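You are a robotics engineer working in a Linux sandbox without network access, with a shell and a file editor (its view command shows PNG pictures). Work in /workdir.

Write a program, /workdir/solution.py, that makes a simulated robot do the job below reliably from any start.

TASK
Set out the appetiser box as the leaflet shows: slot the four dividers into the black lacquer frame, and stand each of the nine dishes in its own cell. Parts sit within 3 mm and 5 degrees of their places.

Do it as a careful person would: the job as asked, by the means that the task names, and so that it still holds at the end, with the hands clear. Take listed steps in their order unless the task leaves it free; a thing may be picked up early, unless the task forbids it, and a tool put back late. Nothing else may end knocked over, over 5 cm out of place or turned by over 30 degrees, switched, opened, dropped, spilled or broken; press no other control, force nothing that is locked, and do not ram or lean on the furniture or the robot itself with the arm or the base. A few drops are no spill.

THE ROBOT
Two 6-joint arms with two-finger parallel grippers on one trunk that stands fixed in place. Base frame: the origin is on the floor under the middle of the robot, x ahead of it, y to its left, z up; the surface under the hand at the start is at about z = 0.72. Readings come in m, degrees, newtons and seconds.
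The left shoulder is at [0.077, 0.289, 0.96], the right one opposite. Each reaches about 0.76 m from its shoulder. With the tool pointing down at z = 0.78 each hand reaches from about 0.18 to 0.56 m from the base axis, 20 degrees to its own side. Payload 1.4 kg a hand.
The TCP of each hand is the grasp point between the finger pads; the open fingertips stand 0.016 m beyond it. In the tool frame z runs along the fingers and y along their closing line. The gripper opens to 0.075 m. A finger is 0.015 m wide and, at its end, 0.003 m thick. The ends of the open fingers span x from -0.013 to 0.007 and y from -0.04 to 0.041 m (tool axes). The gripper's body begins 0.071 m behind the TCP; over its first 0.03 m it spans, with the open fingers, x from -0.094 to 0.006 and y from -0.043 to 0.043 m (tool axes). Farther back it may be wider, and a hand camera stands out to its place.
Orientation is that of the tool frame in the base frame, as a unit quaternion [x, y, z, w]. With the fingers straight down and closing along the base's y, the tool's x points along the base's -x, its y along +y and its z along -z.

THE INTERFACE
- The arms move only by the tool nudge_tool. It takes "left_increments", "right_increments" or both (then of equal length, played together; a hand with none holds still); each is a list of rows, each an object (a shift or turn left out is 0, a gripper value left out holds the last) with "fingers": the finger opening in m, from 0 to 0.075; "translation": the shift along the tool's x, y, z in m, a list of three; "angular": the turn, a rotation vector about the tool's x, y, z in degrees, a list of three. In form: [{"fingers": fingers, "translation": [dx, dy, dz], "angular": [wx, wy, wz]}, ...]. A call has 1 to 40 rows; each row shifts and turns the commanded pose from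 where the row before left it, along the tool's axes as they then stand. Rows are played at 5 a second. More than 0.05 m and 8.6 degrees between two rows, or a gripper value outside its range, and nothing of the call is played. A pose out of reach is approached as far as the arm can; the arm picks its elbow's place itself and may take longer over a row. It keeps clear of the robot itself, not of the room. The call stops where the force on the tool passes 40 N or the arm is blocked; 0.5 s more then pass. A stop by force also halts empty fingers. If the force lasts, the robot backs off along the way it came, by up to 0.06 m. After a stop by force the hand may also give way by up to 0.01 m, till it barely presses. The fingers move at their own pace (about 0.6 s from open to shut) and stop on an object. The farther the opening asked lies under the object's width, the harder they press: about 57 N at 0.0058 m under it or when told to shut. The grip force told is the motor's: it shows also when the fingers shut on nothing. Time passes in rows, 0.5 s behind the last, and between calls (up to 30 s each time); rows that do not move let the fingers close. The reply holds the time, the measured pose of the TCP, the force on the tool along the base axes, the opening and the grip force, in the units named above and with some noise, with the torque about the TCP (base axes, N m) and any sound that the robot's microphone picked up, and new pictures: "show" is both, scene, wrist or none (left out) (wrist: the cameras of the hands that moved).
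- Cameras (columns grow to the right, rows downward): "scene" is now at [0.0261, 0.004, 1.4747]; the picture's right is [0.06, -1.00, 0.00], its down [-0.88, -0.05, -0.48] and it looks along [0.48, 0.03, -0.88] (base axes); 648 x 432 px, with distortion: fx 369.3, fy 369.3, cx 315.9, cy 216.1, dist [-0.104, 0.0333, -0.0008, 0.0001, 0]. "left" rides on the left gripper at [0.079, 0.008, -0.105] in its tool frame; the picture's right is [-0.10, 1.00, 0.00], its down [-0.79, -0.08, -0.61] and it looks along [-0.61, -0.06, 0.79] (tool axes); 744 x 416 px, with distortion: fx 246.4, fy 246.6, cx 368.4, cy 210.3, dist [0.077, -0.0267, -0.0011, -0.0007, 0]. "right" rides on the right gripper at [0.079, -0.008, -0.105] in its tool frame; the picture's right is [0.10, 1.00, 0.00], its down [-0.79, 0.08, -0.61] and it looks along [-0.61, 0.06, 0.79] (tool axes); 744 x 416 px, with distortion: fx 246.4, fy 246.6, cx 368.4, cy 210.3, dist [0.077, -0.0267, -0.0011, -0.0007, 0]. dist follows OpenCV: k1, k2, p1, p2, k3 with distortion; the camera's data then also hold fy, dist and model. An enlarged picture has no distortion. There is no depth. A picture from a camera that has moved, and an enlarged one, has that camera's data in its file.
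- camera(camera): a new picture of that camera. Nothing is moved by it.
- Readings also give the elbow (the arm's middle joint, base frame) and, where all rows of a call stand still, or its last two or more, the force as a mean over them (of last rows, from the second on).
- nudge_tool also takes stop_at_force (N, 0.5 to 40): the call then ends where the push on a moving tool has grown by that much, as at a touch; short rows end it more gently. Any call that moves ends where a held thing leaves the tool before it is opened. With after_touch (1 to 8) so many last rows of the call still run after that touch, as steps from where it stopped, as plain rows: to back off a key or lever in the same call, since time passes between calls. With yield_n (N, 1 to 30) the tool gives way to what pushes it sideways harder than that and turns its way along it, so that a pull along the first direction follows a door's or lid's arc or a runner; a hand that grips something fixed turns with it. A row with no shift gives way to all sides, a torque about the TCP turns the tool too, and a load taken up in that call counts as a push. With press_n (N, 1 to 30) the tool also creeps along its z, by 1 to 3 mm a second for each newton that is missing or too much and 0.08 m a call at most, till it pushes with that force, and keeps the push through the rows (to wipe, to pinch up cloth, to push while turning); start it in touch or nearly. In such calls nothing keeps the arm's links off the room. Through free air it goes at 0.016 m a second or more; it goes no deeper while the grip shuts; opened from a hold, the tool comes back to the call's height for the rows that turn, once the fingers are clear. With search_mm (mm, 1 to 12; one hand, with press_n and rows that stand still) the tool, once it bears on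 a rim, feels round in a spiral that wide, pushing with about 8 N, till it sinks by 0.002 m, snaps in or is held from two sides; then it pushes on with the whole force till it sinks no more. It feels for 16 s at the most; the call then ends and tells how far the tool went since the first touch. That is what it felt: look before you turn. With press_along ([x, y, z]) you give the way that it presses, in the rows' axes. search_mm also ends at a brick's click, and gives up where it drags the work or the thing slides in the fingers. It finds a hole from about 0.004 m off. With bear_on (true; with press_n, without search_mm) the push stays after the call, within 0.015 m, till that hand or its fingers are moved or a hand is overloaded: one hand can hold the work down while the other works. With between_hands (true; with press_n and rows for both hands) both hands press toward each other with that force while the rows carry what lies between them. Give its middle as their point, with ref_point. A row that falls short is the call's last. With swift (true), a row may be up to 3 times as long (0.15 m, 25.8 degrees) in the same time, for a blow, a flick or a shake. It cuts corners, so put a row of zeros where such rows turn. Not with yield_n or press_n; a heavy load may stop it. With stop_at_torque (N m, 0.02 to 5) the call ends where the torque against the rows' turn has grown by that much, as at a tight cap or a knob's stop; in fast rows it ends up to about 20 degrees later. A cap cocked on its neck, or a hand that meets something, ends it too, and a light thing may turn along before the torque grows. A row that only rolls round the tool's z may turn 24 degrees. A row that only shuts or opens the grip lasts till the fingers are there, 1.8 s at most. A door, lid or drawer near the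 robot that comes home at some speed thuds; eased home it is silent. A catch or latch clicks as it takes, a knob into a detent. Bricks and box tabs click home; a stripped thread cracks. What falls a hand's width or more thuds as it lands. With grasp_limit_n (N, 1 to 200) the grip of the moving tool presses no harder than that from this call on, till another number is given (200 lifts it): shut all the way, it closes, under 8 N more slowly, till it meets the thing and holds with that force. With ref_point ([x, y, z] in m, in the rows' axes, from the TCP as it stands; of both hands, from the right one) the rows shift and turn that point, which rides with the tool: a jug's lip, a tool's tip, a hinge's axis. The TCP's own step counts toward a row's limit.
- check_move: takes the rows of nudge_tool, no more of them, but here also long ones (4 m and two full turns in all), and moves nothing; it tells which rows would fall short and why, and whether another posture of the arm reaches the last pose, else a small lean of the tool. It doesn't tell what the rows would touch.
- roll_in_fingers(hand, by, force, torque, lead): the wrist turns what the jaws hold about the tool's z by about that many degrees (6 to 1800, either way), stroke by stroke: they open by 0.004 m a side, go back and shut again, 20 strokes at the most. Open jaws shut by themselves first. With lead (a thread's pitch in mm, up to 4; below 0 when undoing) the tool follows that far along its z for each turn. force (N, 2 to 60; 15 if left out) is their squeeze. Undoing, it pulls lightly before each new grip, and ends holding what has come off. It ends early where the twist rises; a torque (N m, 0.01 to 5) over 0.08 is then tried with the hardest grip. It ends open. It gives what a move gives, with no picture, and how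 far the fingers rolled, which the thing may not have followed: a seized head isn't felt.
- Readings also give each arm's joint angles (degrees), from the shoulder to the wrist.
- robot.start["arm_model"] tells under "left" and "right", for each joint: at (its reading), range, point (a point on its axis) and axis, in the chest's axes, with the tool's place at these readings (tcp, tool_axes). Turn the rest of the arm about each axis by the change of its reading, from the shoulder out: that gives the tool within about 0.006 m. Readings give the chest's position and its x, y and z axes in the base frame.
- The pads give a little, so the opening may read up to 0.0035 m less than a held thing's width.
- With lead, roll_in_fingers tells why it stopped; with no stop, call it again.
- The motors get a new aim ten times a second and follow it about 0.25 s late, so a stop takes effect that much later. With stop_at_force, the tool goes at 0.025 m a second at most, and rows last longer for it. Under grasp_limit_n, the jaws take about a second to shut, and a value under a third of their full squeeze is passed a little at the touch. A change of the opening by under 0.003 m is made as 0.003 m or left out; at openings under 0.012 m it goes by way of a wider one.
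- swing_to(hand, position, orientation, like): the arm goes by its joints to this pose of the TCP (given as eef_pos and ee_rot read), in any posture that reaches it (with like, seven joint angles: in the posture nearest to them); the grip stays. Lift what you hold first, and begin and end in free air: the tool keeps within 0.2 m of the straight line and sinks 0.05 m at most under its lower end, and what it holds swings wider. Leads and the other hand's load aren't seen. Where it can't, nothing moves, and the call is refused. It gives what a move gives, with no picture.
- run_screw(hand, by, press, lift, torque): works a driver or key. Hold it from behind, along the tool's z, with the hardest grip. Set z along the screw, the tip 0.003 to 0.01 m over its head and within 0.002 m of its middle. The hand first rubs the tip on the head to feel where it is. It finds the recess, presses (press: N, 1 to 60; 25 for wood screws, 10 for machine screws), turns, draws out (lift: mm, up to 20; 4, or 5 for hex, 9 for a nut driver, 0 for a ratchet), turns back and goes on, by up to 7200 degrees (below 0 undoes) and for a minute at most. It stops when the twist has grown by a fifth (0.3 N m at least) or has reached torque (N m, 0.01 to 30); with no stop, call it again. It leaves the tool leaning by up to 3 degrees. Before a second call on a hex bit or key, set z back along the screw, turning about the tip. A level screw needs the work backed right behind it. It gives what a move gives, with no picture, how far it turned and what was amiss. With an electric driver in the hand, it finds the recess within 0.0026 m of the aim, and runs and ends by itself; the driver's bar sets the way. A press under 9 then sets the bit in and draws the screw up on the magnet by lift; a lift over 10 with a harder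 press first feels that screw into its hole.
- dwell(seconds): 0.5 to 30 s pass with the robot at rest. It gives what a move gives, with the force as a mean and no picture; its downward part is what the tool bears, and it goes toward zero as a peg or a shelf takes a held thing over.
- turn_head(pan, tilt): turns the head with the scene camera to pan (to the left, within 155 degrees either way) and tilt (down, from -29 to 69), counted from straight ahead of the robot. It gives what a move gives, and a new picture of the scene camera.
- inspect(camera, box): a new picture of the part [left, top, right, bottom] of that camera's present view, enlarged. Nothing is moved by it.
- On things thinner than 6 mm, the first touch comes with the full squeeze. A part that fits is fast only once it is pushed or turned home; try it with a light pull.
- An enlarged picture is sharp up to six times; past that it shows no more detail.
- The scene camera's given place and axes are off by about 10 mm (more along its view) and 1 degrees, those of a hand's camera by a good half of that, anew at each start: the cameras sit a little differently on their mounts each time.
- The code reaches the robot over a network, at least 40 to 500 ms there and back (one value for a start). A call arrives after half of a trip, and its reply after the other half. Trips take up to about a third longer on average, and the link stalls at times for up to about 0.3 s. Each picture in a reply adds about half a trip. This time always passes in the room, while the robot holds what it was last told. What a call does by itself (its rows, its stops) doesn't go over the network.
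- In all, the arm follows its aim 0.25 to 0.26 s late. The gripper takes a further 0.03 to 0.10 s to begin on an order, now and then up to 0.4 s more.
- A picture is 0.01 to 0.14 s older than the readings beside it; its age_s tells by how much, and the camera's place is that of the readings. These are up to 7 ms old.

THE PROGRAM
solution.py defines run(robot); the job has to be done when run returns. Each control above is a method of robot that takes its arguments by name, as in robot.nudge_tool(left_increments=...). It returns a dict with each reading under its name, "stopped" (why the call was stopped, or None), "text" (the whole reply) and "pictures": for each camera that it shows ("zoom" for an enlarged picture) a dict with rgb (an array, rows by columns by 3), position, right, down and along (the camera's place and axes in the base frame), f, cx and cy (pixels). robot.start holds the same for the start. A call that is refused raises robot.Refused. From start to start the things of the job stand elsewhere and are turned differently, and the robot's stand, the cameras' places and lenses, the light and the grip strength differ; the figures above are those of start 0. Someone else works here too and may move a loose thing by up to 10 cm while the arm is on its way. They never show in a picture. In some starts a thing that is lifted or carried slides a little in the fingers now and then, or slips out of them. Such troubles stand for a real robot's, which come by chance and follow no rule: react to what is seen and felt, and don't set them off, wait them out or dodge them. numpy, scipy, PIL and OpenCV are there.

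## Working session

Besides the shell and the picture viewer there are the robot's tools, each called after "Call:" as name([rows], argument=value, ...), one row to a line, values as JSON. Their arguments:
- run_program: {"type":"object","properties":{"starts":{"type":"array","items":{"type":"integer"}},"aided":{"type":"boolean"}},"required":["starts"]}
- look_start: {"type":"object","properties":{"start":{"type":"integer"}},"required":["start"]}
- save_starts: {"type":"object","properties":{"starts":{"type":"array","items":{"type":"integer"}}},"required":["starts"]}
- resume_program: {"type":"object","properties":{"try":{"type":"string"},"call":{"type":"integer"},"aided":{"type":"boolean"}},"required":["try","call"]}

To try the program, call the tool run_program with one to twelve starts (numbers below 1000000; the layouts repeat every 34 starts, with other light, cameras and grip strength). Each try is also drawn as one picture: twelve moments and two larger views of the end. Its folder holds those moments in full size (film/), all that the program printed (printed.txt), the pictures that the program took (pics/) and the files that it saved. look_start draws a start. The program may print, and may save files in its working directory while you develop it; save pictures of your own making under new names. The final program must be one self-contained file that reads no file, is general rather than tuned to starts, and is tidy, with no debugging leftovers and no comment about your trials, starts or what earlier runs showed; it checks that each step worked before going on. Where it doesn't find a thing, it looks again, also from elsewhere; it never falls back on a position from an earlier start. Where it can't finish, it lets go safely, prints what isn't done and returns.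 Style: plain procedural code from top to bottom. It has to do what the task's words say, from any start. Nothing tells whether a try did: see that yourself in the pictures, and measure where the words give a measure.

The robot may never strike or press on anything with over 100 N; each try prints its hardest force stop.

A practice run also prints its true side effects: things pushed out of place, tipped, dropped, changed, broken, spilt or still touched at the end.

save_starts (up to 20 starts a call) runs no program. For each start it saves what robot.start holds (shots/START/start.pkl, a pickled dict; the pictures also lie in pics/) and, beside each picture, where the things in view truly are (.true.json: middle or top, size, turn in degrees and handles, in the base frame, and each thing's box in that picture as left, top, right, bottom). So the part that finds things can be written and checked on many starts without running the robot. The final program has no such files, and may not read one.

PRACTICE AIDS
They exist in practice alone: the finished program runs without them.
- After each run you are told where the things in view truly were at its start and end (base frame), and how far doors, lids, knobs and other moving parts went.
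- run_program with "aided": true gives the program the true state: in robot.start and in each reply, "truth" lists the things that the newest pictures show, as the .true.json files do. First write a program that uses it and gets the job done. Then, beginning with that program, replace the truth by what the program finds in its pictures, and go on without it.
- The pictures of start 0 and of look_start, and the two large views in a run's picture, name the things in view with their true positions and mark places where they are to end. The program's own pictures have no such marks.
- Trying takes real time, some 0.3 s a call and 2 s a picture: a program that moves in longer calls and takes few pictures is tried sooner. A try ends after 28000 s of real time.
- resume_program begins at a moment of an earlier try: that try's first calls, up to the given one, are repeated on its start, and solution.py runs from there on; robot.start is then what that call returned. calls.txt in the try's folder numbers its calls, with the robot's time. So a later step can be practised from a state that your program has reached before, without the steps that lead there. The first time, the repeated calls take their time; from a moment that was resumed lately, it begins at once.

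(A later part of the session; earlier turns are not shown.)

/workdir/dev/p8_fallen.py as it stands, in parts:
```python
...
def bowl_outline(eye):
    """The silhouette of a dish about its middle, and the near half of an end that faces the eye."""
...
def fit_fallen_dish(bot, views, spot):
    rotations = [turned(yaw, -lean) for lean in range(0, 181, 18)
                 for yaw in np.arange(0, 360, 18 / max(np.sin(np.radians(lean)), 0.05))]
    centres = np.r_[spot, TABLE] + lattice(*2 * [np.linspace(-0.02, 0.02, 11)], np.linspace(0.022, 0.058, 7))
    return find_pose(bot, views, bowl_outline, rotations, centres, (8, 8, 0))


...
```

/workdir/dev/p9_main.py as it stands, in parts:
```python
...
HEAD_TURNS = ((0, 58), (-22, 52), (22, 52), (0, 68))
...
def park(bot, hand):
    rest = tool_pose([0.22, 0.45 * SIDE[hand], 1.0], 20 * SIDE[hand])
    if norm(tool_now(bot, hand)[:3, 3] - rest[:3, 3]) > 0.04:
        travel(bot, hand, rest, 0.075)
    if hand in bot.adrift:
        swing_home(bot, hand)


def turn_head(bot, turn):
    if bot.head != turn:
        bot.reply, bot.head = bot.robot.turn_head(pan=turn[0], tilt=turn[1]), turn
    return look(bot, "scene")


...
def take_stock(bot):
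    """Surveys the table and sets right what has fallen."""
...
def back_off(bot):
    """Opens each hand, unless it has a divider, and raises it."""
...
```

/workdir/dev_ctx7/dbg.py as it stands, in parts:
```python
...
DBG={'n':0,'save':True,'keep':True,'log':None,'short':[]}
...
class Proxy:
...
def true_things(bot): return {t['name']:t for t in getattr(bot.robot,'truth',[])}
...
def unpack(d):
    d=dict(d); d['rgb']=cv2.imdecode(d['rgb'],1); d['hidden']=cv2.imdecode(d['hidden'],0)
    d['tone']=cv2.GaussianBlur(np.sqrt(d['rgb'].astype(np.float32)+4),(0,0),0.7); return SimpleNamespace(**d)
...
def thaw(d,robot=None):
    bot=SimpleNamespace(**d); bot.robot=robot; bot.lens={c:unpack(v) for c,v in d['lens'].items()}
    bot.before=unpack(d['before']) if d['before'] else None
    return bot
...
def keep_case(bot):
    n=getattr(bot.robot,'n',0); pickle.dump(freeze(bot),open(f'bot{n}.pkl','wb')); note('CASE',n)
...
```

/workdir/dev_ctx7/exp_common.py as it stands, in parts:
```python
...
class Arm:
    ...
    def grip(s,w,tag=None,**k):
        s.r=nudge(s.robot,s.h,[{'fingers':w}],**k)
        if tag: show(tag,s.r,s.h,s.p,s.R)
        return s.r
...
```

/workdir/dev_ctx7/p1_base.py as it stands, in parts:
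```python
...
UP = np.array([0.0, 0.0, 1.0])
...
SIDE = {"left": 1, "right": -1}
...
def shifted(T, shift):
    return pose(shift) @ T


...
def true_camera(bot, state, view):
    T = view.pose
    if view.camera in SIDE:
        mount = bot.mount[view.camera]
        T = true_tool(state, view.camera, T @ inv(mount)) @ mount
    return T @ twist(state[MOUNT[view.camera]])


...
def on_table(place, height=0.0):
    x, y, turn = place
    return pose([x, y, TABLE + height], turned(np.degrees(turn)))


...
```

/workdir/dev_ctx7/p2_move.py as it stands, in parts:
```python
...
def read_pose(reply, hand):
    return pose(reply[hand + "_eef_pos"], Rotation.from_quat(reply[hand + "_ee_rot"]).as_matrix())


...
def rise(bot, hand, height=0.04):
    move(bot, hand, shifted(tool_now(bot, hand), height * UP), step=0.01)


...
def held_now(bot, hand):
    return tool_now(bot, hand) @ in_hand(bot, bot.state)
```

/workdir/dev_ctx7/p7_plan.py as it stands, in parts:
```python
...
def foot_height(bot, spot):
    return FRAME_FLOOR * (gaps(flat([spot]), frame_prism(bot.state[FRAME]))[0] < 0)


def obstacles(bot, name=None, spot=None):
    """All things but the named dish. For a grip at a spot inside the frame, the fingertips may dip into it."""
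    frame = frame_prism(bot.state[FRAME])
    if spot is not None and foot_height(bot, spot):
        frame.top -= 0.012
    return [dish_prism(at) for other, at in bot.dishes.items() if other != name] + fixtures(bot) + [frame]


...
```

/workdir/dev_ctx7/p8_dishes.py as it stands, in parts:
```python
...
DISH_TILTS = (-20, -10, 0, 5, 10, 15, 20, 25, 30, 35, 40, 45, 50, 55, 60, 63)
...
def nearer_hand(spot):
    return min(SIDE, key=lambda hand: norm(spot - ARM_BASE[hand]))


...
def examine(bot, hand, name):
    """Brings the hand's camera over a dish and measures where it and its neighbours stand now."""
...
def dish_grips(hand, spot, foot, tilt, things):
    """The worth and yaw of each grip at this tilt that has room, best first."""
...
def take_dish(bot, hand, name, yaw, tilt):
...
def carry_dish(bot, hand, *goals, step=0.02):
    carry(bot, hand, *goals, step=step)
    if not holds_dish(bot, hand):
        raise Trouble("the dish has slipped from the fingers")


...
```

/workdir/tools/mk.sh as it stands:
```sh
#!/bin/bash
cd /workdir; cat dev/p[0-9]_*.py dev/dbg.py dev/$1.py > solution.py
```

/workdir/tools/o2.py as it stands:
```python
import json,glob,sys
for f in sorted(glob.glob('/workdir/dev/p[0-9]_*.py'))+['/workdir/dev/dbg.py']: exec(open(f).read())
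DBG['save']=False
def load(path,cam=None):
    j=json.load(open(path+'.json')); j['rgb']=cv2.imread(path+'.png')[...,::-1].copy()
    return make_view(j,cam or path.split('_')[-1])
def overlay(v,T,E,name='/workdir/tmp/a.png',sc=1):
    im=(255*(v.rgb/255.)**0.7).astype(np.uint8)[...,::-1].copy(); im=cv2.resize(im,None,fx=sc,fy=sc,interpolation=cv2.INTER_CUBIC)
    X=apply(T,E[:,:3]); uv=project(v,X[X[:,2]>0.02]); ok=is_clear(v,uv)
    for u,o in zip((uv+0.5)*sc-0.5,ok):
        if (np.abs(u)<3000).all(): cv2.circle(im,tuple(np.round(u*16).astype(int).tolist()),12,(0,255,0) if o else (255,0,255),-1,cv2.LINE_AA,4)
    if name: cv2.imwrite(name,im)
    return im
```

Call:
resume_program(try="040_start204", call=505, aided=true)

```text
start 204: the program crashed; ended at 1147 s after 134 calls; force stops 0; side effects: none; picture: runs/041_start204/film.png
truly, at the start (base frame, m): lacquer frame middle [0.568, 0.118, 0.735], turned -61.0 degrees; red divider middle [0.44, 0.448, 0.735], turned 0.0 degrees; pale divider middle [0.44, 0.396, 0.735], turned 0.0 degrees; red divider middle [0.44, 0.344, 0.735], turned 0.0 degrees; pale divider middle [0.44, 0.292, 0.735], turned 0.0 degrees; edamame dish middle [0.352, 0.022, 0.742], turned 22.0 degrees; tofu dish middle [0.521, -0.239, 0.742], turned 68.0 degrees; pumpkin dish middle [0.528, -0.114, 0.742], turned 108.0 degrees; black bean dish middle [0.702, -0.133, 0.742], turned -114.0 degrees; radish dish middle [0.349, -0.197, 0.742], turned 91.0 degrees; roe dish middle [0.553, -0.362, 0.742], turned -81.0 degrees; omelette dish middle [0.36, 0.1, 0.742], turned 174.0 degrees; cucumber dish middle [0.264, -0.071, 0.742], turned 132.0 degrees; plum dish middle [0.419, -0.106, 0.742], turned 139.0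 degrees
truly, at the end (base frame, m): lacquer frame middle [0.443, -0.024, 0.735], turned -89.0 degrees; red divider middle [0.406, -0.025, 0.739], turned -89.0 degrees; pale divider middle [0.442, 0.012, 0.739], turned 1.0 degrees; red divider middle [0.479, -0.024, 0.739], turned -89.0 degrees; pale divider middle [0.443, -0.061, 0.739], turned 1.0 degrees; edamame dish middle [0.516, 0.049, 0.75], turned 37.0 degrees; tofu dish middle [0.516, -0.024, 0.75], turned 91.0 degrees; pumpkin dish middle [0.517, -0.097, 0.75], turned 110.0 degrees; black bean dish middle [0.441, 0.049, 0.75], turned -76.0 degrees; radish dish middle [0.443, -0.025, 0.75], turned 107.0 degrees; roe dish middle [0.444, -0.098, 0.75], turned -49.0 degrees; omelette dish middle [0.317, 0.514, 0.742], turned -109.0 degrees; cucumber dish middle [0.264, -0.071, 0.742], turned 132.0 degrees; plum dish middle [0.48, -0.294, 0.742], turned 95.0 degrees; lantern leaflet middle [0.38, -0.711, 0.873], turned 0.0 degrees
0.04 [] ([0.354, -0.31, 0.746], 90)
0.05 [] ([0.408, -0.309, 0.742], 0)
0.06 [] ([0.406, -0.309, 0.742], 0)
Traceback (most recent call last):
  File "solution.py", line 1910, in run
    take_dish(bot,hand,name,dish_grips(hand,spot,0,0,obstacles(bot,name))[0][1],0)
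    ~~~~~~~~~^^^^^^^^^^^^^^^^^^^^^^^^^^^^^^^^^^^^^^^^^^^^^^^^^^^^^^^^^^^^^^^^^^^^^
  File "solution.py", line 1202, in take_dish
    raise Trouble(f"the {name} dish has gone from under the hand")
<run_path>.Trouble: the plum dish has gone from under the hand
```

```bash
cd /workdir && cat > dev/e19.py <<'EOF'
HEIGHTS=(0.07,)*6+(0.08,0.09,0.1,0.12,0.14,0.17,0.2)
def run(robot):
    DBG['log']=open('log.txt','w'); DBG['save']=False; proxy=Proxy(robot)
    bot=thaw(pickle.load(open('/workdir/runs/040_start204/bot506.pkl','rb')),proxy); bot.reply=robot.start
    bot.command={h:read_pose(robot.start,h) for h in SIDE}; bot.fallen=set()
    hand='left'; rise(bot,hand,-0.011); grip(bot,hand,0.07); rise(bot,hand,0.06)
    def stock():
        for _ in range(3):
            try:
                take_stock(bot); return True
            except (Trouble,robot.Refused) as t: print('Setback',t); keep_case(bot); back_off(bot)
    stock(); name='omelette'; rng=np.random.default_rng(0)
    for h in HEIGHTS:
        try:
            hand=nearer_hand(bot.dishes[name]); examine(bot,hand,name); spot=bot.dishes[name]
            tilt=[t for t in DISH_TILTS[2:] if dish_grips(hand,spot,foot_height(bot,spot),t,obstacles(bot,name,spot))][0]
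            yaw=dish_grips(hand,spot,foot_height(bot,spot),tilt,obstacles(bot,name,spot))[0][1]
            take_dish(bot,hand,name,yaw,tilt); t=''
            bot.dishes.pop(name); bot.fallen.add(name)
            at=np.array([0.42,0.33])+rng.uniform(-1,1,2)*[0.1,0.12]
            up=shifted(held_now(bot,hand),h*UP)
            carry_dish(bot,hand,up,on_table(np.r_[at,0],h)); grip(bot,hand,0.075); t=bot.reply['text']
        except Trouble as e: t='SLIP '+str(e)[:40]+'\n'+bot.reply['text']; back_off(bot)
        t+=proxy.dwell(seconds=2)['text']
        for s in SIDE: park(bot,s)
        turn_head(bot,HEAD_TURNS[0]); tt=true_things(bot).get(name+' dish')
        print(h,[l for l in t.split('\n') if 'heard' in l or 'SLIP' in l],at.round(2),tt and (tt['centre'],tt['tilt']))
        if 'crash' in t or not stock(): break
EOF
bash tools/mk.sh e19
```

```text
(no output)
```

Call:
resume_program(try="040_start204", call=505, aided=true)

```text
start 204: the program ran to its end; ended at 2030 s after 609 calls; force stops 0; side effects: none; picture: runs/042_start204/film.png
truly, at the start (base frame, m): lacquer frame middle [0.568, 0.118, 0.735], turned -61.0 degrees; red divider middle [0.44, 0.448, 0.735], turned 0.0 degrees; pale divider middle [0.44, 0.396, 0.735], turned 0.0 degrees; red divider middle [0.44, 0.344, 0.735], turned 0.0 degrees; pale divider middle [0.44, 0.292, 0.735], turned 0.0 degrees; edamame dish middle [0.352, 0.022, 0.742], turned 22.0 degrees; tofu dish middle [0.521, -0.239, 0.742], turned 68.0 degrees; pumpkin dish middle [0.528, -0.114, 0.742], turned 108.0 degrees; black bean dish middle [0.702, -0.133, 0.742], turned -114.0 degrees; radish dish middle [0.349, -0.197, 0.742], turned 91.0 degrees; roe dish middle [0.553, -0.362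, 0.742], turned -81.0 degrees; omelette dish middle [0.36, 0.1, 0.742], turned 174.0 degrees; cucumber dish middle [0.264, -0.071, 0.742], turned 132.0 degrees; plum dish middle [0.419, -0.106, 0.742], turned 139.0 degrees
truly, at the end (base frame, m): lacquer frame middle [0.443, -0.024, 0.735], turned -89.0 degrees; red divider middle [0.406, -0.025, 0.739], turned -89.0 degrees; pale divider middle [0.442, 0.012, 0.739], turned 1.0 degrees; red divider middle [0.479, -0.024, 0.739], turned -89.0 degrees; pale divider middle [0.443, -0.061, 0.739], turned 1.0 degrees; edamame dish middle [0.516, 0.049, 0.75], turned 37.0 degrees; tofu dish middle [0.516, -0.024, 0.75], turned 91.0 degrees; pumpkin dish middle [0.517, -0.097, 0.75], turned 110.0 degrees; black bean dish middle [0.441, 0.049, 0.75], turned -76.0 degrees; radish dish middle [0.443, -0.025, 0.75], turned 107.0 degrees; roe dish middle [0.444, -0.098, 0.75], turned -49.0 degrees; omelette dish middle [0.532, 0.369, 0.756], turned -43.0 degrees; cucumber dish middle [0.264, -0.071, 0.742], turned 132.0 degrees; plum dish middle [0.396, -0.324, 0.742], turned 106.0 degrees; lantern leaflet middle [0.38, -0.711, 0.873], turned 0.0 degrees
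0.07 [] [0.45 0.27] ([0.461, 0.225, 0.746], 90)
0.07 [] [0.33 0.21] ([0.348, 0.213, 0.742], 0)
0.07 [] [0.48 0.43] ([0.502, 0.413, 0.752], 0)
Setback the omelette dish has gone from under the hand
0.07 [] [0.44 0.39] ([0.454, 0.375, 0.752], 0)
Setback stopped in row 7 (left hand): the held thing left the tool; the commanded pose is now the measured one
0.07 [] [0.43 0.43] ([0.407, 0.553, 0.746], 90)
0.07 ['SLIP stopped in row 11 (left hand): the held '] [0.48 0.21] ([0.493, 0.316, 0.756], 90)
0.08 [] [0.49 0.22] ([0.515, 0.22, 0.742], 0)
0.09 [] [0.47 0.25] ([0.476, 0.209, 0.742], 0)
0.1 [] [0.49 0.34] ([0.505, 0.335, 0.752], 0)
Setback stopped in row 6 (left hand): the held thing left the tool; the commanded pose is now the measured one
Setback a fallen dish is not to be found
Setback a fallen dish is not to be found
```

```bash
cd /workdir && grep -v "lag\|^ *#\|found=" runs/042_start204/log.txt | sed -e 's/0000000000[0-9]*//g; s/9999999[0-9]*//g' | cut -c1-330 | tail -42; ls runs/042_start204/*.pkl | tail -12 | tr '\n' ' '; cat tmp/fd.py
```

```text
   close [-0.2  -0.74 42.48  0.   -0.07 -0.13]
   survey scene (0, 58) 8 [0, 0] [ 0.4339 -0.0228  0.012 ]
   changed [[0.498, 0.316], [0.398, 0.502], [0.382, -0.115], [0.376, 0.07], [0.376, -0.00], [0.484, -0.121], [0.484, -0.055], [0.476, 0.016], [0.468, 0.078]] [0.4946 0.3132 0.2273 0.2165 0.2047 0.1529 0.1301 0.1298 0.1202]
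   poses [(0.51, [-0.4, 0.9, -0.0]), (0.35, [0.8, 0.0, 0.6]), (0.32, [0.4, -0.8, -0.3]), (0.27, [-0.9, -0.0, -0.5]), (0.26, [-0.0, 0.9, -0.3])]
   fallen omelette left [0.4801 0.3199 0.7568] [-0.3614  0.9317 -0.0355] {'name': 'omelette dish', 'centre': [0.493, 0.316, 0.756], 'size': [0.052, 0.052, 0.045], 'yaw': 22.0, 'tilt': 90, 'foot_top_z': [0.727, 0.785]}
   turn [-69.  50.  -0.] [0. 0. 0.] 0.075 put [0.4    0.2    0.7429] [ 44. -40.   0.] range(-40, 41, 10)
   still there 0.36259791213819365
   survey scene (0, 58) 9 [0, 0] [ 0.4339 -0.0228  0.012 ]
   close [ 0.78 -0.36 41.69  0.    0.03  0.3 ]
   survey scene (0, 58) 8 [0, 0] [ 0.4338 -0.0228  0.0121]
   changed [[0.52, 0.23], [0.378, -0.031], [0.376, -0.11], [0.376, 0.068], [0.484, -0.11], [0.482, 0.084], [0.54, -0.067], [0.486, 0.008], [0.538, -0.121]] [1.     0.2205 0.2123 0.2027 0.1389 0.127  0.1237 0.1228 0.1218]
   poses [(0.68, [0.1, 0.0, 1.0]), (0.59, [0.3, 0.1, -1.0]), (0.58, [-0.4, 0.4, 0.8]), (0.56, [0.2, -0.2, -1.0]), (0.49, [0.5, 0.3, -0.8])]
   fallen omelette left [0.5036 0.2246 0.7448] [0.0654 0.0389 0.9971] {'name': 'omelette dish', 'centre': [0.515, 0.22, 0.742], 'size': [0.052, 0.052, 0.045], 'yaw': -131.0, 'tilt': 0, 'foot_top_z': [0.72, 0.765]}
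   survey scene (0, 58) 9 [0, 0] [ 0.4338 -0.0228  0.0121]
   close [-0.21  0.5  41.65 -0.    0.11  0.09]
   survey scene (0, 58) 8 [0, 0] [ 0.4338 -0.0228  0.0121]
   changed [[0.478, 0.218], [0.35, -0.033], [0.37, 0.068], [0.38, -0.08], [0.474, -0.11], [0.488, -0.053], [0.474, 0.08], [0.544, -0.061], [0.48, 0.014]] [0.9986 0.2271 0.2144 0.2069 0.151  0.1376 0.1333 0.1275 0.1254]
   poses [(0.67, [0.1, 0.0, 1.0]), (0.6, [0.2, 0.1, -1.0]), (0.59, [-0.4, 0.0, 0.9]), (0.58, [0.4, 0.0, -0.9]), (0.45, [-0.5, 0.2, 0.9])]
   fallen omelette left [0.4645 0.2136 0.7451] [0.0973 0.0311 0.9948] {'name': 'omelette dish', 'centre': [0.476, 0.209, 0.742], 'size': [0.052, 0.052, 0.045], 'yaw': -142.0, 'tilt': 0, 'foot_top_z': [0.72, 0.765]}
   survey scene (0, 58) 9 [0, 0] [ 0.4338 -0.0228  0.0121]
   close [ 0.09  1.1  41.66  0.   -0.08  0.02]
   survey scene (0, 58) 8 [0, 0] [ 0.4338 -0.0228  0.0121]
   changed [[0.518, 0.354], [0.38, -0.117], [0.378, -0.031], [0.366, 0.07], [0.482, -0.121], [0.542, -0.063], [0.488, -0.055], [0.538, -0.121]] [0.8822 0.2136 0.2122 0.2049 0.1579 0.1365 0.1288 0.1285]
   poses [(0.5, [-0.2, -0.2, 1.0]), (0.41, [0.2, -0.4, -0.9]), (0.34, [-0.4, -0.4, 0.9]), (0.32, [0.1, 0.3, -0.9]), (0.31, [0.0, 0.1, 1.0])]
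   fallen omelette left [0.4938 0.3448 0.7521] [-0.244  -0.1791  0.9531] {'name': 'omelette dish', 'centre': [0.505, 0.335, 0.752], 'size': [0.052, 0.052, 0.045], 'yaw': -130.0, 'tilt': 0, 'foot_top_z': [0.73, 0.775]}
   turn [36. 50. -0.] [0. 0. 0.] 0.075 put [0.4    0.2    0.7431] [44. 30.  0.] range(-40, 41, 10)
   still there 0.26518239625046935
CASE 475
   survey scene (0, 58) 8 [0, 0] [ 0.4338 -0.0228  0.0121]
   changed [[0.552, 0.392], [0.38, -0.117], [0.346, 0.064], [0.376, -0.00], [0.484, -0.121], [0.538, -0.121], [0.482, 0.012], [0.474, 0.078], [0.488, -0.05], [0.466, 0.248], [0.536, -0.061]] [0.6998 0.2254 0.2161 0.2083 0.163  0.1348 0.1339 0.1286 0.126  0.1228 0.1216]
   poses [(0.4, [0.6, 0.8, 0.0]), (0.28, [0.8, -0.0, 0.5]), (0.28, [-0.7, 0.7, -0.2]), (0.27, [0.4, -0.7, -0.6]), (0.26, [-0.3, -0.4, 0.9])]
   poses [(0.3, [0.9, -0.0, 0.4]), (0.27, [-0.9, -0.0, -0.5]), (0.26, [0.1, -0.9, -0.4]), (0.26, [0.0, -1.0, 0.2]), (0.25, [-0.1, 1.0, 0.2])]
   poses [(0.32, [0.0, -0.9, 0.5]), (0.28, [0.0, -1.0, 0.1]), (0.27, [-0.0, 0.8, -0.6]), (0.26, [1.0, 0.0, 0.3]), (0.25, [-1.0, -0.0, -0.1])]
   poses [(0.31, [0.9, 0.0, 0.3]), (0.28, [0.0, -1.0, -0.3]), (0.27, [-0.0, 1.0, 0.2]), (0.26, [0.0, -0.9, -0.5]), (0.26, [1.0, 0.0, -0.0])]
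CASE 542
   survey scene (0, 58) 8 [0, 0] [ 0.4338 -0.0228  0.0121]
   changed [[0.552, 0.392], [0.38, -0.033], [0.344, 0.052], [0.38, -0.117], [0.492, -0.051], [0.49, -0.125], [0.482, 0.012], [0.452, 0.08], [0.464, 0.248]] [0.7009 0.2349 0.2227 0.2097 0.1547 0.1515 0.148  0.1368 0.1256]
   poses [(0.31, [0.6, 0.8, 0.0]), (0.3, [-0.4, -0.2, 0.9]), (0.29, [0.8, 0.0, 0.5]), (0.28, [0.5, -0.2, -0.9]), (0.24, [0.7, -0.7, 0.2])]
   poses [(0.35, [0.0, -1.0, -0.3]), (0.33, [0.9, -0.0, 0.4]), (0.32, [1.0, 0.0, 0.1]), (0.3, [0.0, -1.0, 0.1]), (0.3, [-0.9, -0.0, -0.4])]
   poses [(0.28, [-0.0, 1.0, 0.2]), (0.28, [1.0, 0.0, -0.1]), (0.27, [0.0, -1.0, -0.1]), (0.27, [-0.0, 0.9, -0.5]), (0.26, [-0.9, -0.1, -0.3])]
   poses [(0.3, [0.0, -0.9, -0.3]), (0.28, [0.9, 0.0, 0.4]), (0.24, [0.9, -0.0, 0.5]), (0.24, [0.0, -1.0, 0.2]), (0.23, [-0.9, -0.0, -0.4])]
CASE 605
runs/042_start204/case040.pkl runs/042_start204/case046.pkl runs/042_start204/case052.pkl runs/042_start204/case058.pkl runs/042_start204/case060.pkl runs/042_start204/case061.pkl runs/042_start204/case062.pkl runs/042_start204/case063.pkl runs/042_start204/case065.pkl runs/042_start204/case066.pkl runs/042_start204/case067.pkl runs/042_start204/case068.pkl exec(open('/workdir/tools/o2.py').read())
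import time
rows=[]
for d in sys.argv[1:]:
    c=pickle.load(open(f'runs/{d}/case.pkl','rb')); bot=thaw(c['bot']); views=[unpack(v[1]) for v in c['views'][:3]]
    t=time.time(); s,T=fit_fallen_dish(bot,views,c['spot']+[0.006,-0.005]); print(d,round(s,2),T[:3,3],c['spot'],T[:3,2],round(time.time()-t,1))
    ims=[]
    for v in views:
        X=inv(true_camera(bot,bot.state,v))@T; ims.append(cv2.resize(overlay(v,X,bowl_outline(inv(X)[:3,3]),None),(496,277),interpolation=cv2.INTER_AREA))
    rows.append(np.hstack(ims))
cv2.imwrite('tmp/a.png',np.vstack(rows))
```

```bash
cd /workdir && cat tools/o2.py; cat > tmp/fd2.py <<'EOF'
exec(open('/workdir/tools/o2.py').read())
import time
rows=[]
for d in sys.argv[1:]:
    c=pickle.load(open(d,'rb')); bot=thaw(c['bot']); views=[unpack(v[1]) for v in c['views'][:3]]
    t=time.time(); s,T=fit_fallen_dish(bot,views,c['spot']); print(d,round(s,2),T[:3,3],c['spot'],T[:3,2],round(time.time()-t,1))
    ims=[]
    for v in views:
        X=inv(true_camera(bot,bot.state,v))@T; ims.append(cv2.resize(overlay(v,X,bowl_outline(inv(X)[:3,3]),None),(496,277),interpolation=cv2.INTER_AREA))
    rows.append(np.hstack(ims))
cv2.imwrite('tmp/a.png',np.vstack(rows))
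EOF
python3 tmp/fd2.py runs/042_start204/case058.pkl runs/042_start204/case060.pkl runs/042_start204/case065.pkl
```

```text
import json,glob,sys
for f in sorted(glob.glob('/workdir/dev/p[0-9]_*.py'))+['/workdir/dev/dbg.py']: exec(open(f).read())
DBG['save']=False
def load(path,cam=None):
    j=json.load(open(path+'.json')); j['rgb']=cv2.imread(path+'.png')[...,::-1].copy()
    return make_view(j,cam or path.split('_')[-1])
def overlay(v,T,E,name='/workdir/tmp/a.png',sc=1):
    im=(255*(v.rgb/255.)**0.7).astype(np.uint8)[...,::-1].copy(); im=cv2.resize(im,None,fx=sc,fy=sc,interpolation=cv2.INTER_CUBIC)
    X=apply(T,E[:,:3]); uv=project(v,X[X[:,2]>0.02]); ok=is_clear(v,uv)
    for u,o in zip((uv+0.5)*sc-0.5,ok):
        if (np.abs(u)<3000).all(): cv2.circle(im,tuple(np.round(u*16).astype(int).tolist()),12,(0,255,0) if o else (255,0,255),-1,cv2.LINE_AA,4)
    if name: cv2.imwrite(name,im)
    return im
   poses [(0.5, [-0.2, -0.2, 1.0]), (0.41, [0.2, -0.4, -0.9]), (0.34, [-0.4, -0.4, 0.9]), (0.32, [0.1, 0.3, -0.9]), (0.31, [0.0, 0.1, 1.0])]
runs/042_start204/case058.pkl 0.5 [0.4938 0.3448 0.7521] [0.518 0.354] [-0.244  -0.1791  0.9531] 8.5
   poses [(0.4, [0.6, 0.8, 0.0]), (0.28, [0.8, -0.0, 0.5]), (0.28, [-0.7, 0.7, -0.2]), (0.27, [0.4, -0.7, -0.6]), (0.26, [-0.3, -0.4, 0.9])]
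runs/042_start204/case060.pkl 0.4 [0.5231 0.3798 0.7525] [0.552 0.392] [0.6428 0.7651 0.0369] 8.2
   poses [(0.31, [0.6, 0.8, 0.0]), (0.3, [-0.4, -0.2, 0.9]), (0.29, [0.8, 0.0, 0.5]), (0.28, [0.5, -0.2, -0.9]), (0.24, [0.7, -0.7, 0.2])]
runs/042_start204/case065.pkl 0.31 [0.5271 0.3819 0.7452] [0.552 0.392] [0.6369 0.7702 0.0346] 8.0
```

View /workdir/tmp/a.png

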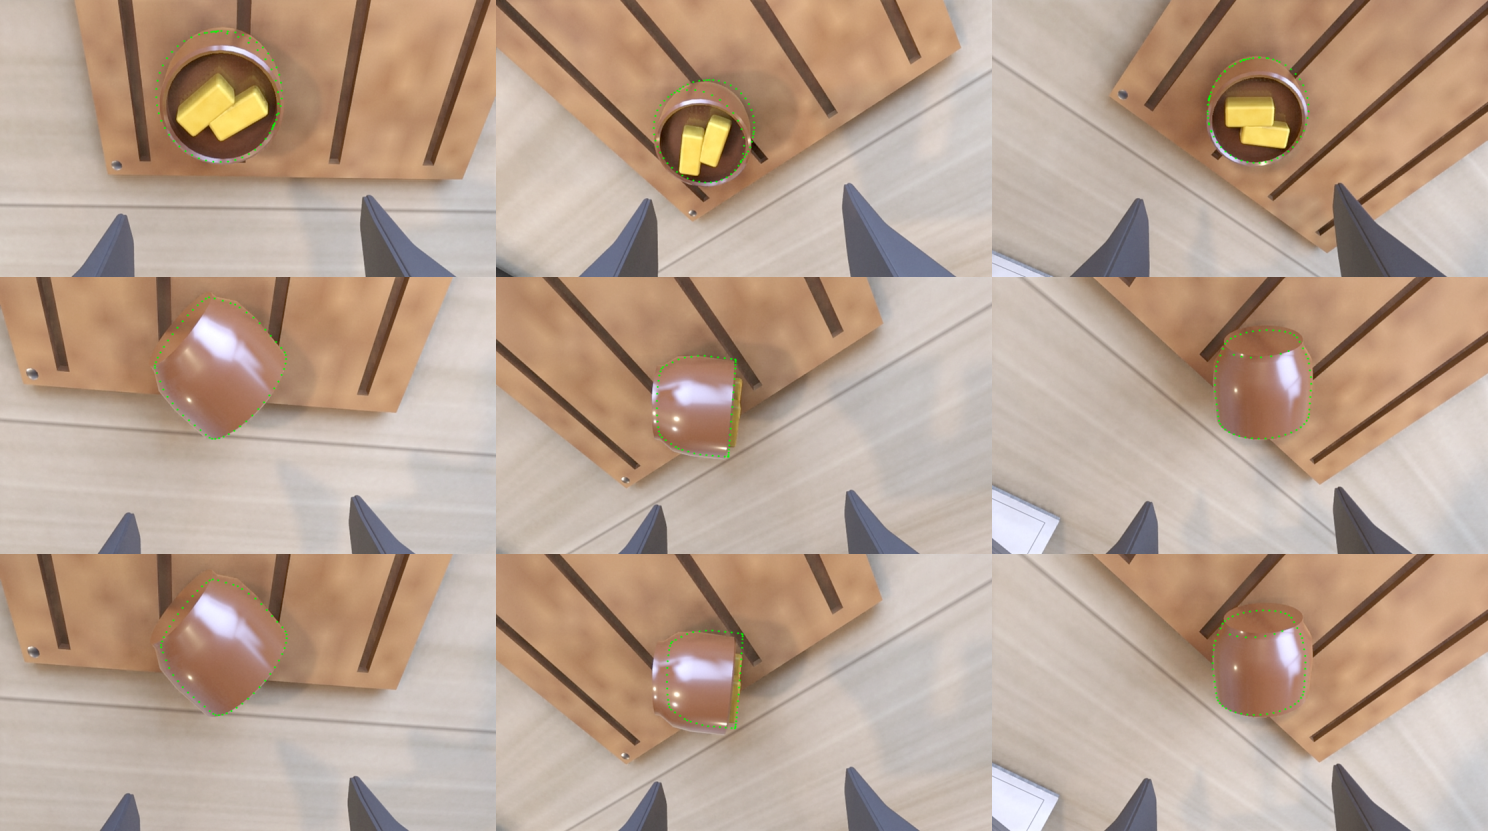

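```bash
cd /workdir && grep -n "held thing left" runs/042_start204/log.txt | cut -c1-150; for n in $(grep -n "held thing left" runs/042_start204/log.txt | cut -d: -f1); do sed -n "$((n-14)),$((n))p" runs/042_start204/log.txt | grep "fallen\|turn \|grip\|still" | cut -c1-260; echo; done
```

```text
273:      #213 1304.3s l ['rescue_dish', 'take_stock'] 18 p=[0.4469, 0.4041, 0.8211] w=0.0037 g=0.0 F=[2.4, 0.2, 0.5] STOP stopped in row 7 (left hand
410:      #323 1495.5s l ['carry_dish', 'run'] 21 p=[0.4454, 0.3976, 0.8327] w=0.0335 g=0.1 F=[-2.0, -0.8, -1.0] STOP stopped in row 11 (left hand): t
606:      #475 1768.5s l ['rescue_dish', 'take_stock'] 13 p=[0.4918, 0.3167, 0.8242] w=0.026 g=0.2 F=[1.7, -0.8, -0.8] STOP stopped in row 6 (left han
      #203 1277.6s l ['travel', 'locate_fallen_dish'] 14 p=[0.4659, 0.3767, 0.8517] w=0.075 g=0.0 F=[3.9, 1.6, -0.8]  
   fallen omelette left [0.4402 0.3828 0.7571] [ 0.1369 -0.1548 -0.9784] {'name': 'omelette dish', 'centre': [0.454, 0.375, 0.752], 'size': [0.052, 0.052, 0.045], 'yaw': -72.0, 'tilt': 0, 'foot_top_z': [0.73, 0.775]}
   turn [-49. -30.   0.] [0. 0. 0.] 0.075 put [0.44   0.52   0.7467] [-60.  50.   0.] range(-30, 51, 10)
   still there 0.41139955824780117
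      #212 1300.8s l ['grip', 'rescue_dish'] 1 p=[0.4481, 0.3763, 0.7524] w=0.0512 g=26.1 F=[-1.5, 0.7, -0.3]  

      #322 1492.4s l ['grip', 'close_on_dish'] 1 p=[0.4158, 0.5203, 0.7628] w=0.0512 g=25.8 F=[1.4, 0.8, 3.2]  

      #465 1746.2s l ['travel', 'locate_fallen_dish'] 14 p=[0.5173, 0.3339, 0.8503] w=0.0747 g=0.1 F=[4.9, 0.7, 0.0]  
   fallen omelette left [0.4938 0.3448 0.7521] [-0.244  -0.1791  0.9531] {'name': 'omelette dish', 'centre': [0.505, 0.335, 0.752], 'size': [0.052, 0.052, 0.045], 'yaw': -130.0, 'tilt': 0, 'foot_top_z': [0.73, 0.775]}
   turn [36. 50. -0.] [0. 0. 0.] 0.075 put [0.4    0.2    0.7431] [44. 30.  0.] range(-40, 41, 10)
   still there 0.26518239625046935
      #474 1766.1s l ['grip', 'rescue_dish'] 1 p=[0.5064, 0.3392, 0.7579] w=0.0505 g=26.2 F=[-1.8, -0.3, 3.3]  
```

```bash
cd /workdir && for s in 209 210 211; do grep -m1 -B9 "grip.*out of reach" runs/040_start$s/log.txt | grep -v "found=\|^        lag" | cut -c1-300 | tail -5; echo; done; grep -B12 "does not stand" runs/040_start205/log.txt | grep -v "lag\|TRUTH" | cut -c1-200
```

```text
      #111 147.6s l ['grip', 'drag_frame'] 1 p=[0.5086, 0.1239, 0.752] w=0.0088 g=56.0 F=[4.3, -2.6, 3.7]  
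      #112 156.2s l ['drag_frame', 'bring_frame'] 40 p=[0.2552, 0.0174, 0.7552] w=0.0088 g=55.8 F=[3.5, 3.3, 3.4]  
   lag [  1.3  -18.45  -2.4 ] [3.5, 3.3, 3.4]
      #113 157.6s l ['drag_frame', 'bring_frame'] 4 p=[0.2539, 0.0055, 0.7548] w=0.0088 g=55.8 F=[-1.0, 6.7, 1.3]  
      #114 159.0s l ['grip', 'drag_frame'] 1 p=[0.2543, 0.0063, 0.7546] w=0.0257 g=0.0 F=[0.5, -1.3, 0.7]  TEXT left hand out of reach, approached as far as the arm can: row 1 (row 1: the arm can't take that pose from this posture; short by 0.0 m and 4.0 degrees)

      #69 93.9s r ['grip', 'drag_frame'] 1 p=[0.4619, -0.0043, 0.7599] w=0.0089 g=54.1 F=[4.4, 4.5, 3.5]  
      #70 97.9s r ['drag_frame', 'bring_frame'] 17 p=[0.3264, -0.0119, 0.7583] w=0.0089 g=54.0 F=[7.4, 1.9, 5.1]  
   lag [-16.72  -3.69  -1.55] [7.4, 1.9, 5.1]
      #71 99.3s r ['drag_frame', 'bring_frame'] 4 p=[0.3162, -0.0129, 0.7582] w=0.0089 g=54.0 F=[6.4, 1.9, 4.0]  
      #72 101.2s r ['grip', 'drag_frame'] 1 p=[0.3194, -0.013, 0.759] w=0.026 g=0.1 F=[-0.1, 0.0, -0.4]  TEXT right hand out of reach, approached as far as the arm can: row 1 (row 1: the arm can't take that pose from this posture; short by 0.0 m and 4.0 degrees)

      #69 105.6s l ['grip', 'drag_frame'] 1 p=[0.4623, 0.0025, 0.7561] w=0.0088 g=59.5 F=[-1.2, 1.1, 1.8]  
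      #70 112.8s l ['drag_frame', 'bring_frame'] 32 p=[0.2697, -0.0033, 0.7561] w=0.0088 g=59.8 F=[6.7, -0.6, 5.1]  
   lag [-13.4    3.15  -2.13] [6.7, -0.6, 5.1]
      #71 114.1s l ['drag_frame', 'bring_frame'] 3 p=[0.2627, -0.0031, 0.7561] w=0.0088 g=60.1 F=[5.7, -1.1, 4.2]  
      #72 116.1s l ['grip', 'drag_frame'] 1 p=[0.2645, -0.0027, 0.7564] w=0.0258 g=0.1 F=[0.4, 0.2, 0.9]  TEXT left hand out of reach, approached as far as the arm can: row 1 (row 1: the arm can't take that pose from this posture; short by 0.0 m and 4.0 degrees)

   stood [3.02 2.69 0.  ] TRUE [-1.1 -0.6]
   close [-4.69  0.14 43.66  0.   19.16 -0.31]
      #288 566.1s r ['grip', 'close_on_dish'] 1 p=[0.4388, 0.0664, 0.7707] w=0.0504 g=25.4 F=[-3.5, -3.7, 0.0]  
      #289 567.8s r ['carry_dish', 'put_in_cell'] 4 p=[0.434, 0.0634, 0.7755] w=0.0504 g=25.1 F=[2.7, 2.7, -1.6]  
      #290 569.5s r ['carry_dish', 'stand_dish'] 4 p=[0.4331, 0.0618, 0.7704] w=0.0504 g=25.6 F=[-1.3, -0.2, 4.4]  
      #291 571.3s r ['grip', 'stand_dish'] 1 p=[0.4332, 0.0619, 0.7709] w=0.0625 g=0.3 F=[0.9, 0.5, 0.6]  
   [107] frame_r found=160 share=0.83 surprise=0.9/0.8
   [108] standing_dish_r found=58 share=0.50 surprise=0.4/0.4
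PRINT Setback: the edamame dish does not stand in its cell
--
   miss [ 1.88  5.26 27.38] held [-0.33 -0.2  -0.83  0.12  0.3  -0.  ]
      #365 680.5s r ['carry_dish', 'put_in_cell'] 3 p=[0.4429, -0.01, 0.7704] w=0.0512 g=24.7 F=[0.6, 0.8, -0.2]  
   [129] frame_r found=271 share=0.93 surprise=0.6/0.3
   [130] held_dish_r found=74 share=0.88 surprise=1.3/0.5
   miss [0.62 0.05 4.71] held [-0.22 -0.29 -1.18  0.16  0.02 -0.  ]
      #368 684.1s r ['carry_dish', 'stand_dish'] 4 p=[0.4418, -0.0109, 0.7678] w=0.0512 g=24.8 F=[-3.0, -1.7, 5.2]  
      #369 686.3s r ['grip', 'stand_dish'] 1 p=[0.4418, -0.0105, 0.7691] w=0.0632 g=0.0 F=[0.1, -0.3, 0.2]  
   [131] frame_r found=275 share=0.92 surprise=0.8/0.6
   [132] standing_dish_r found=109 share=0.93 surprise=6.9/6.9
PRINT Setback: the tofu dish does not stand in its cell
```

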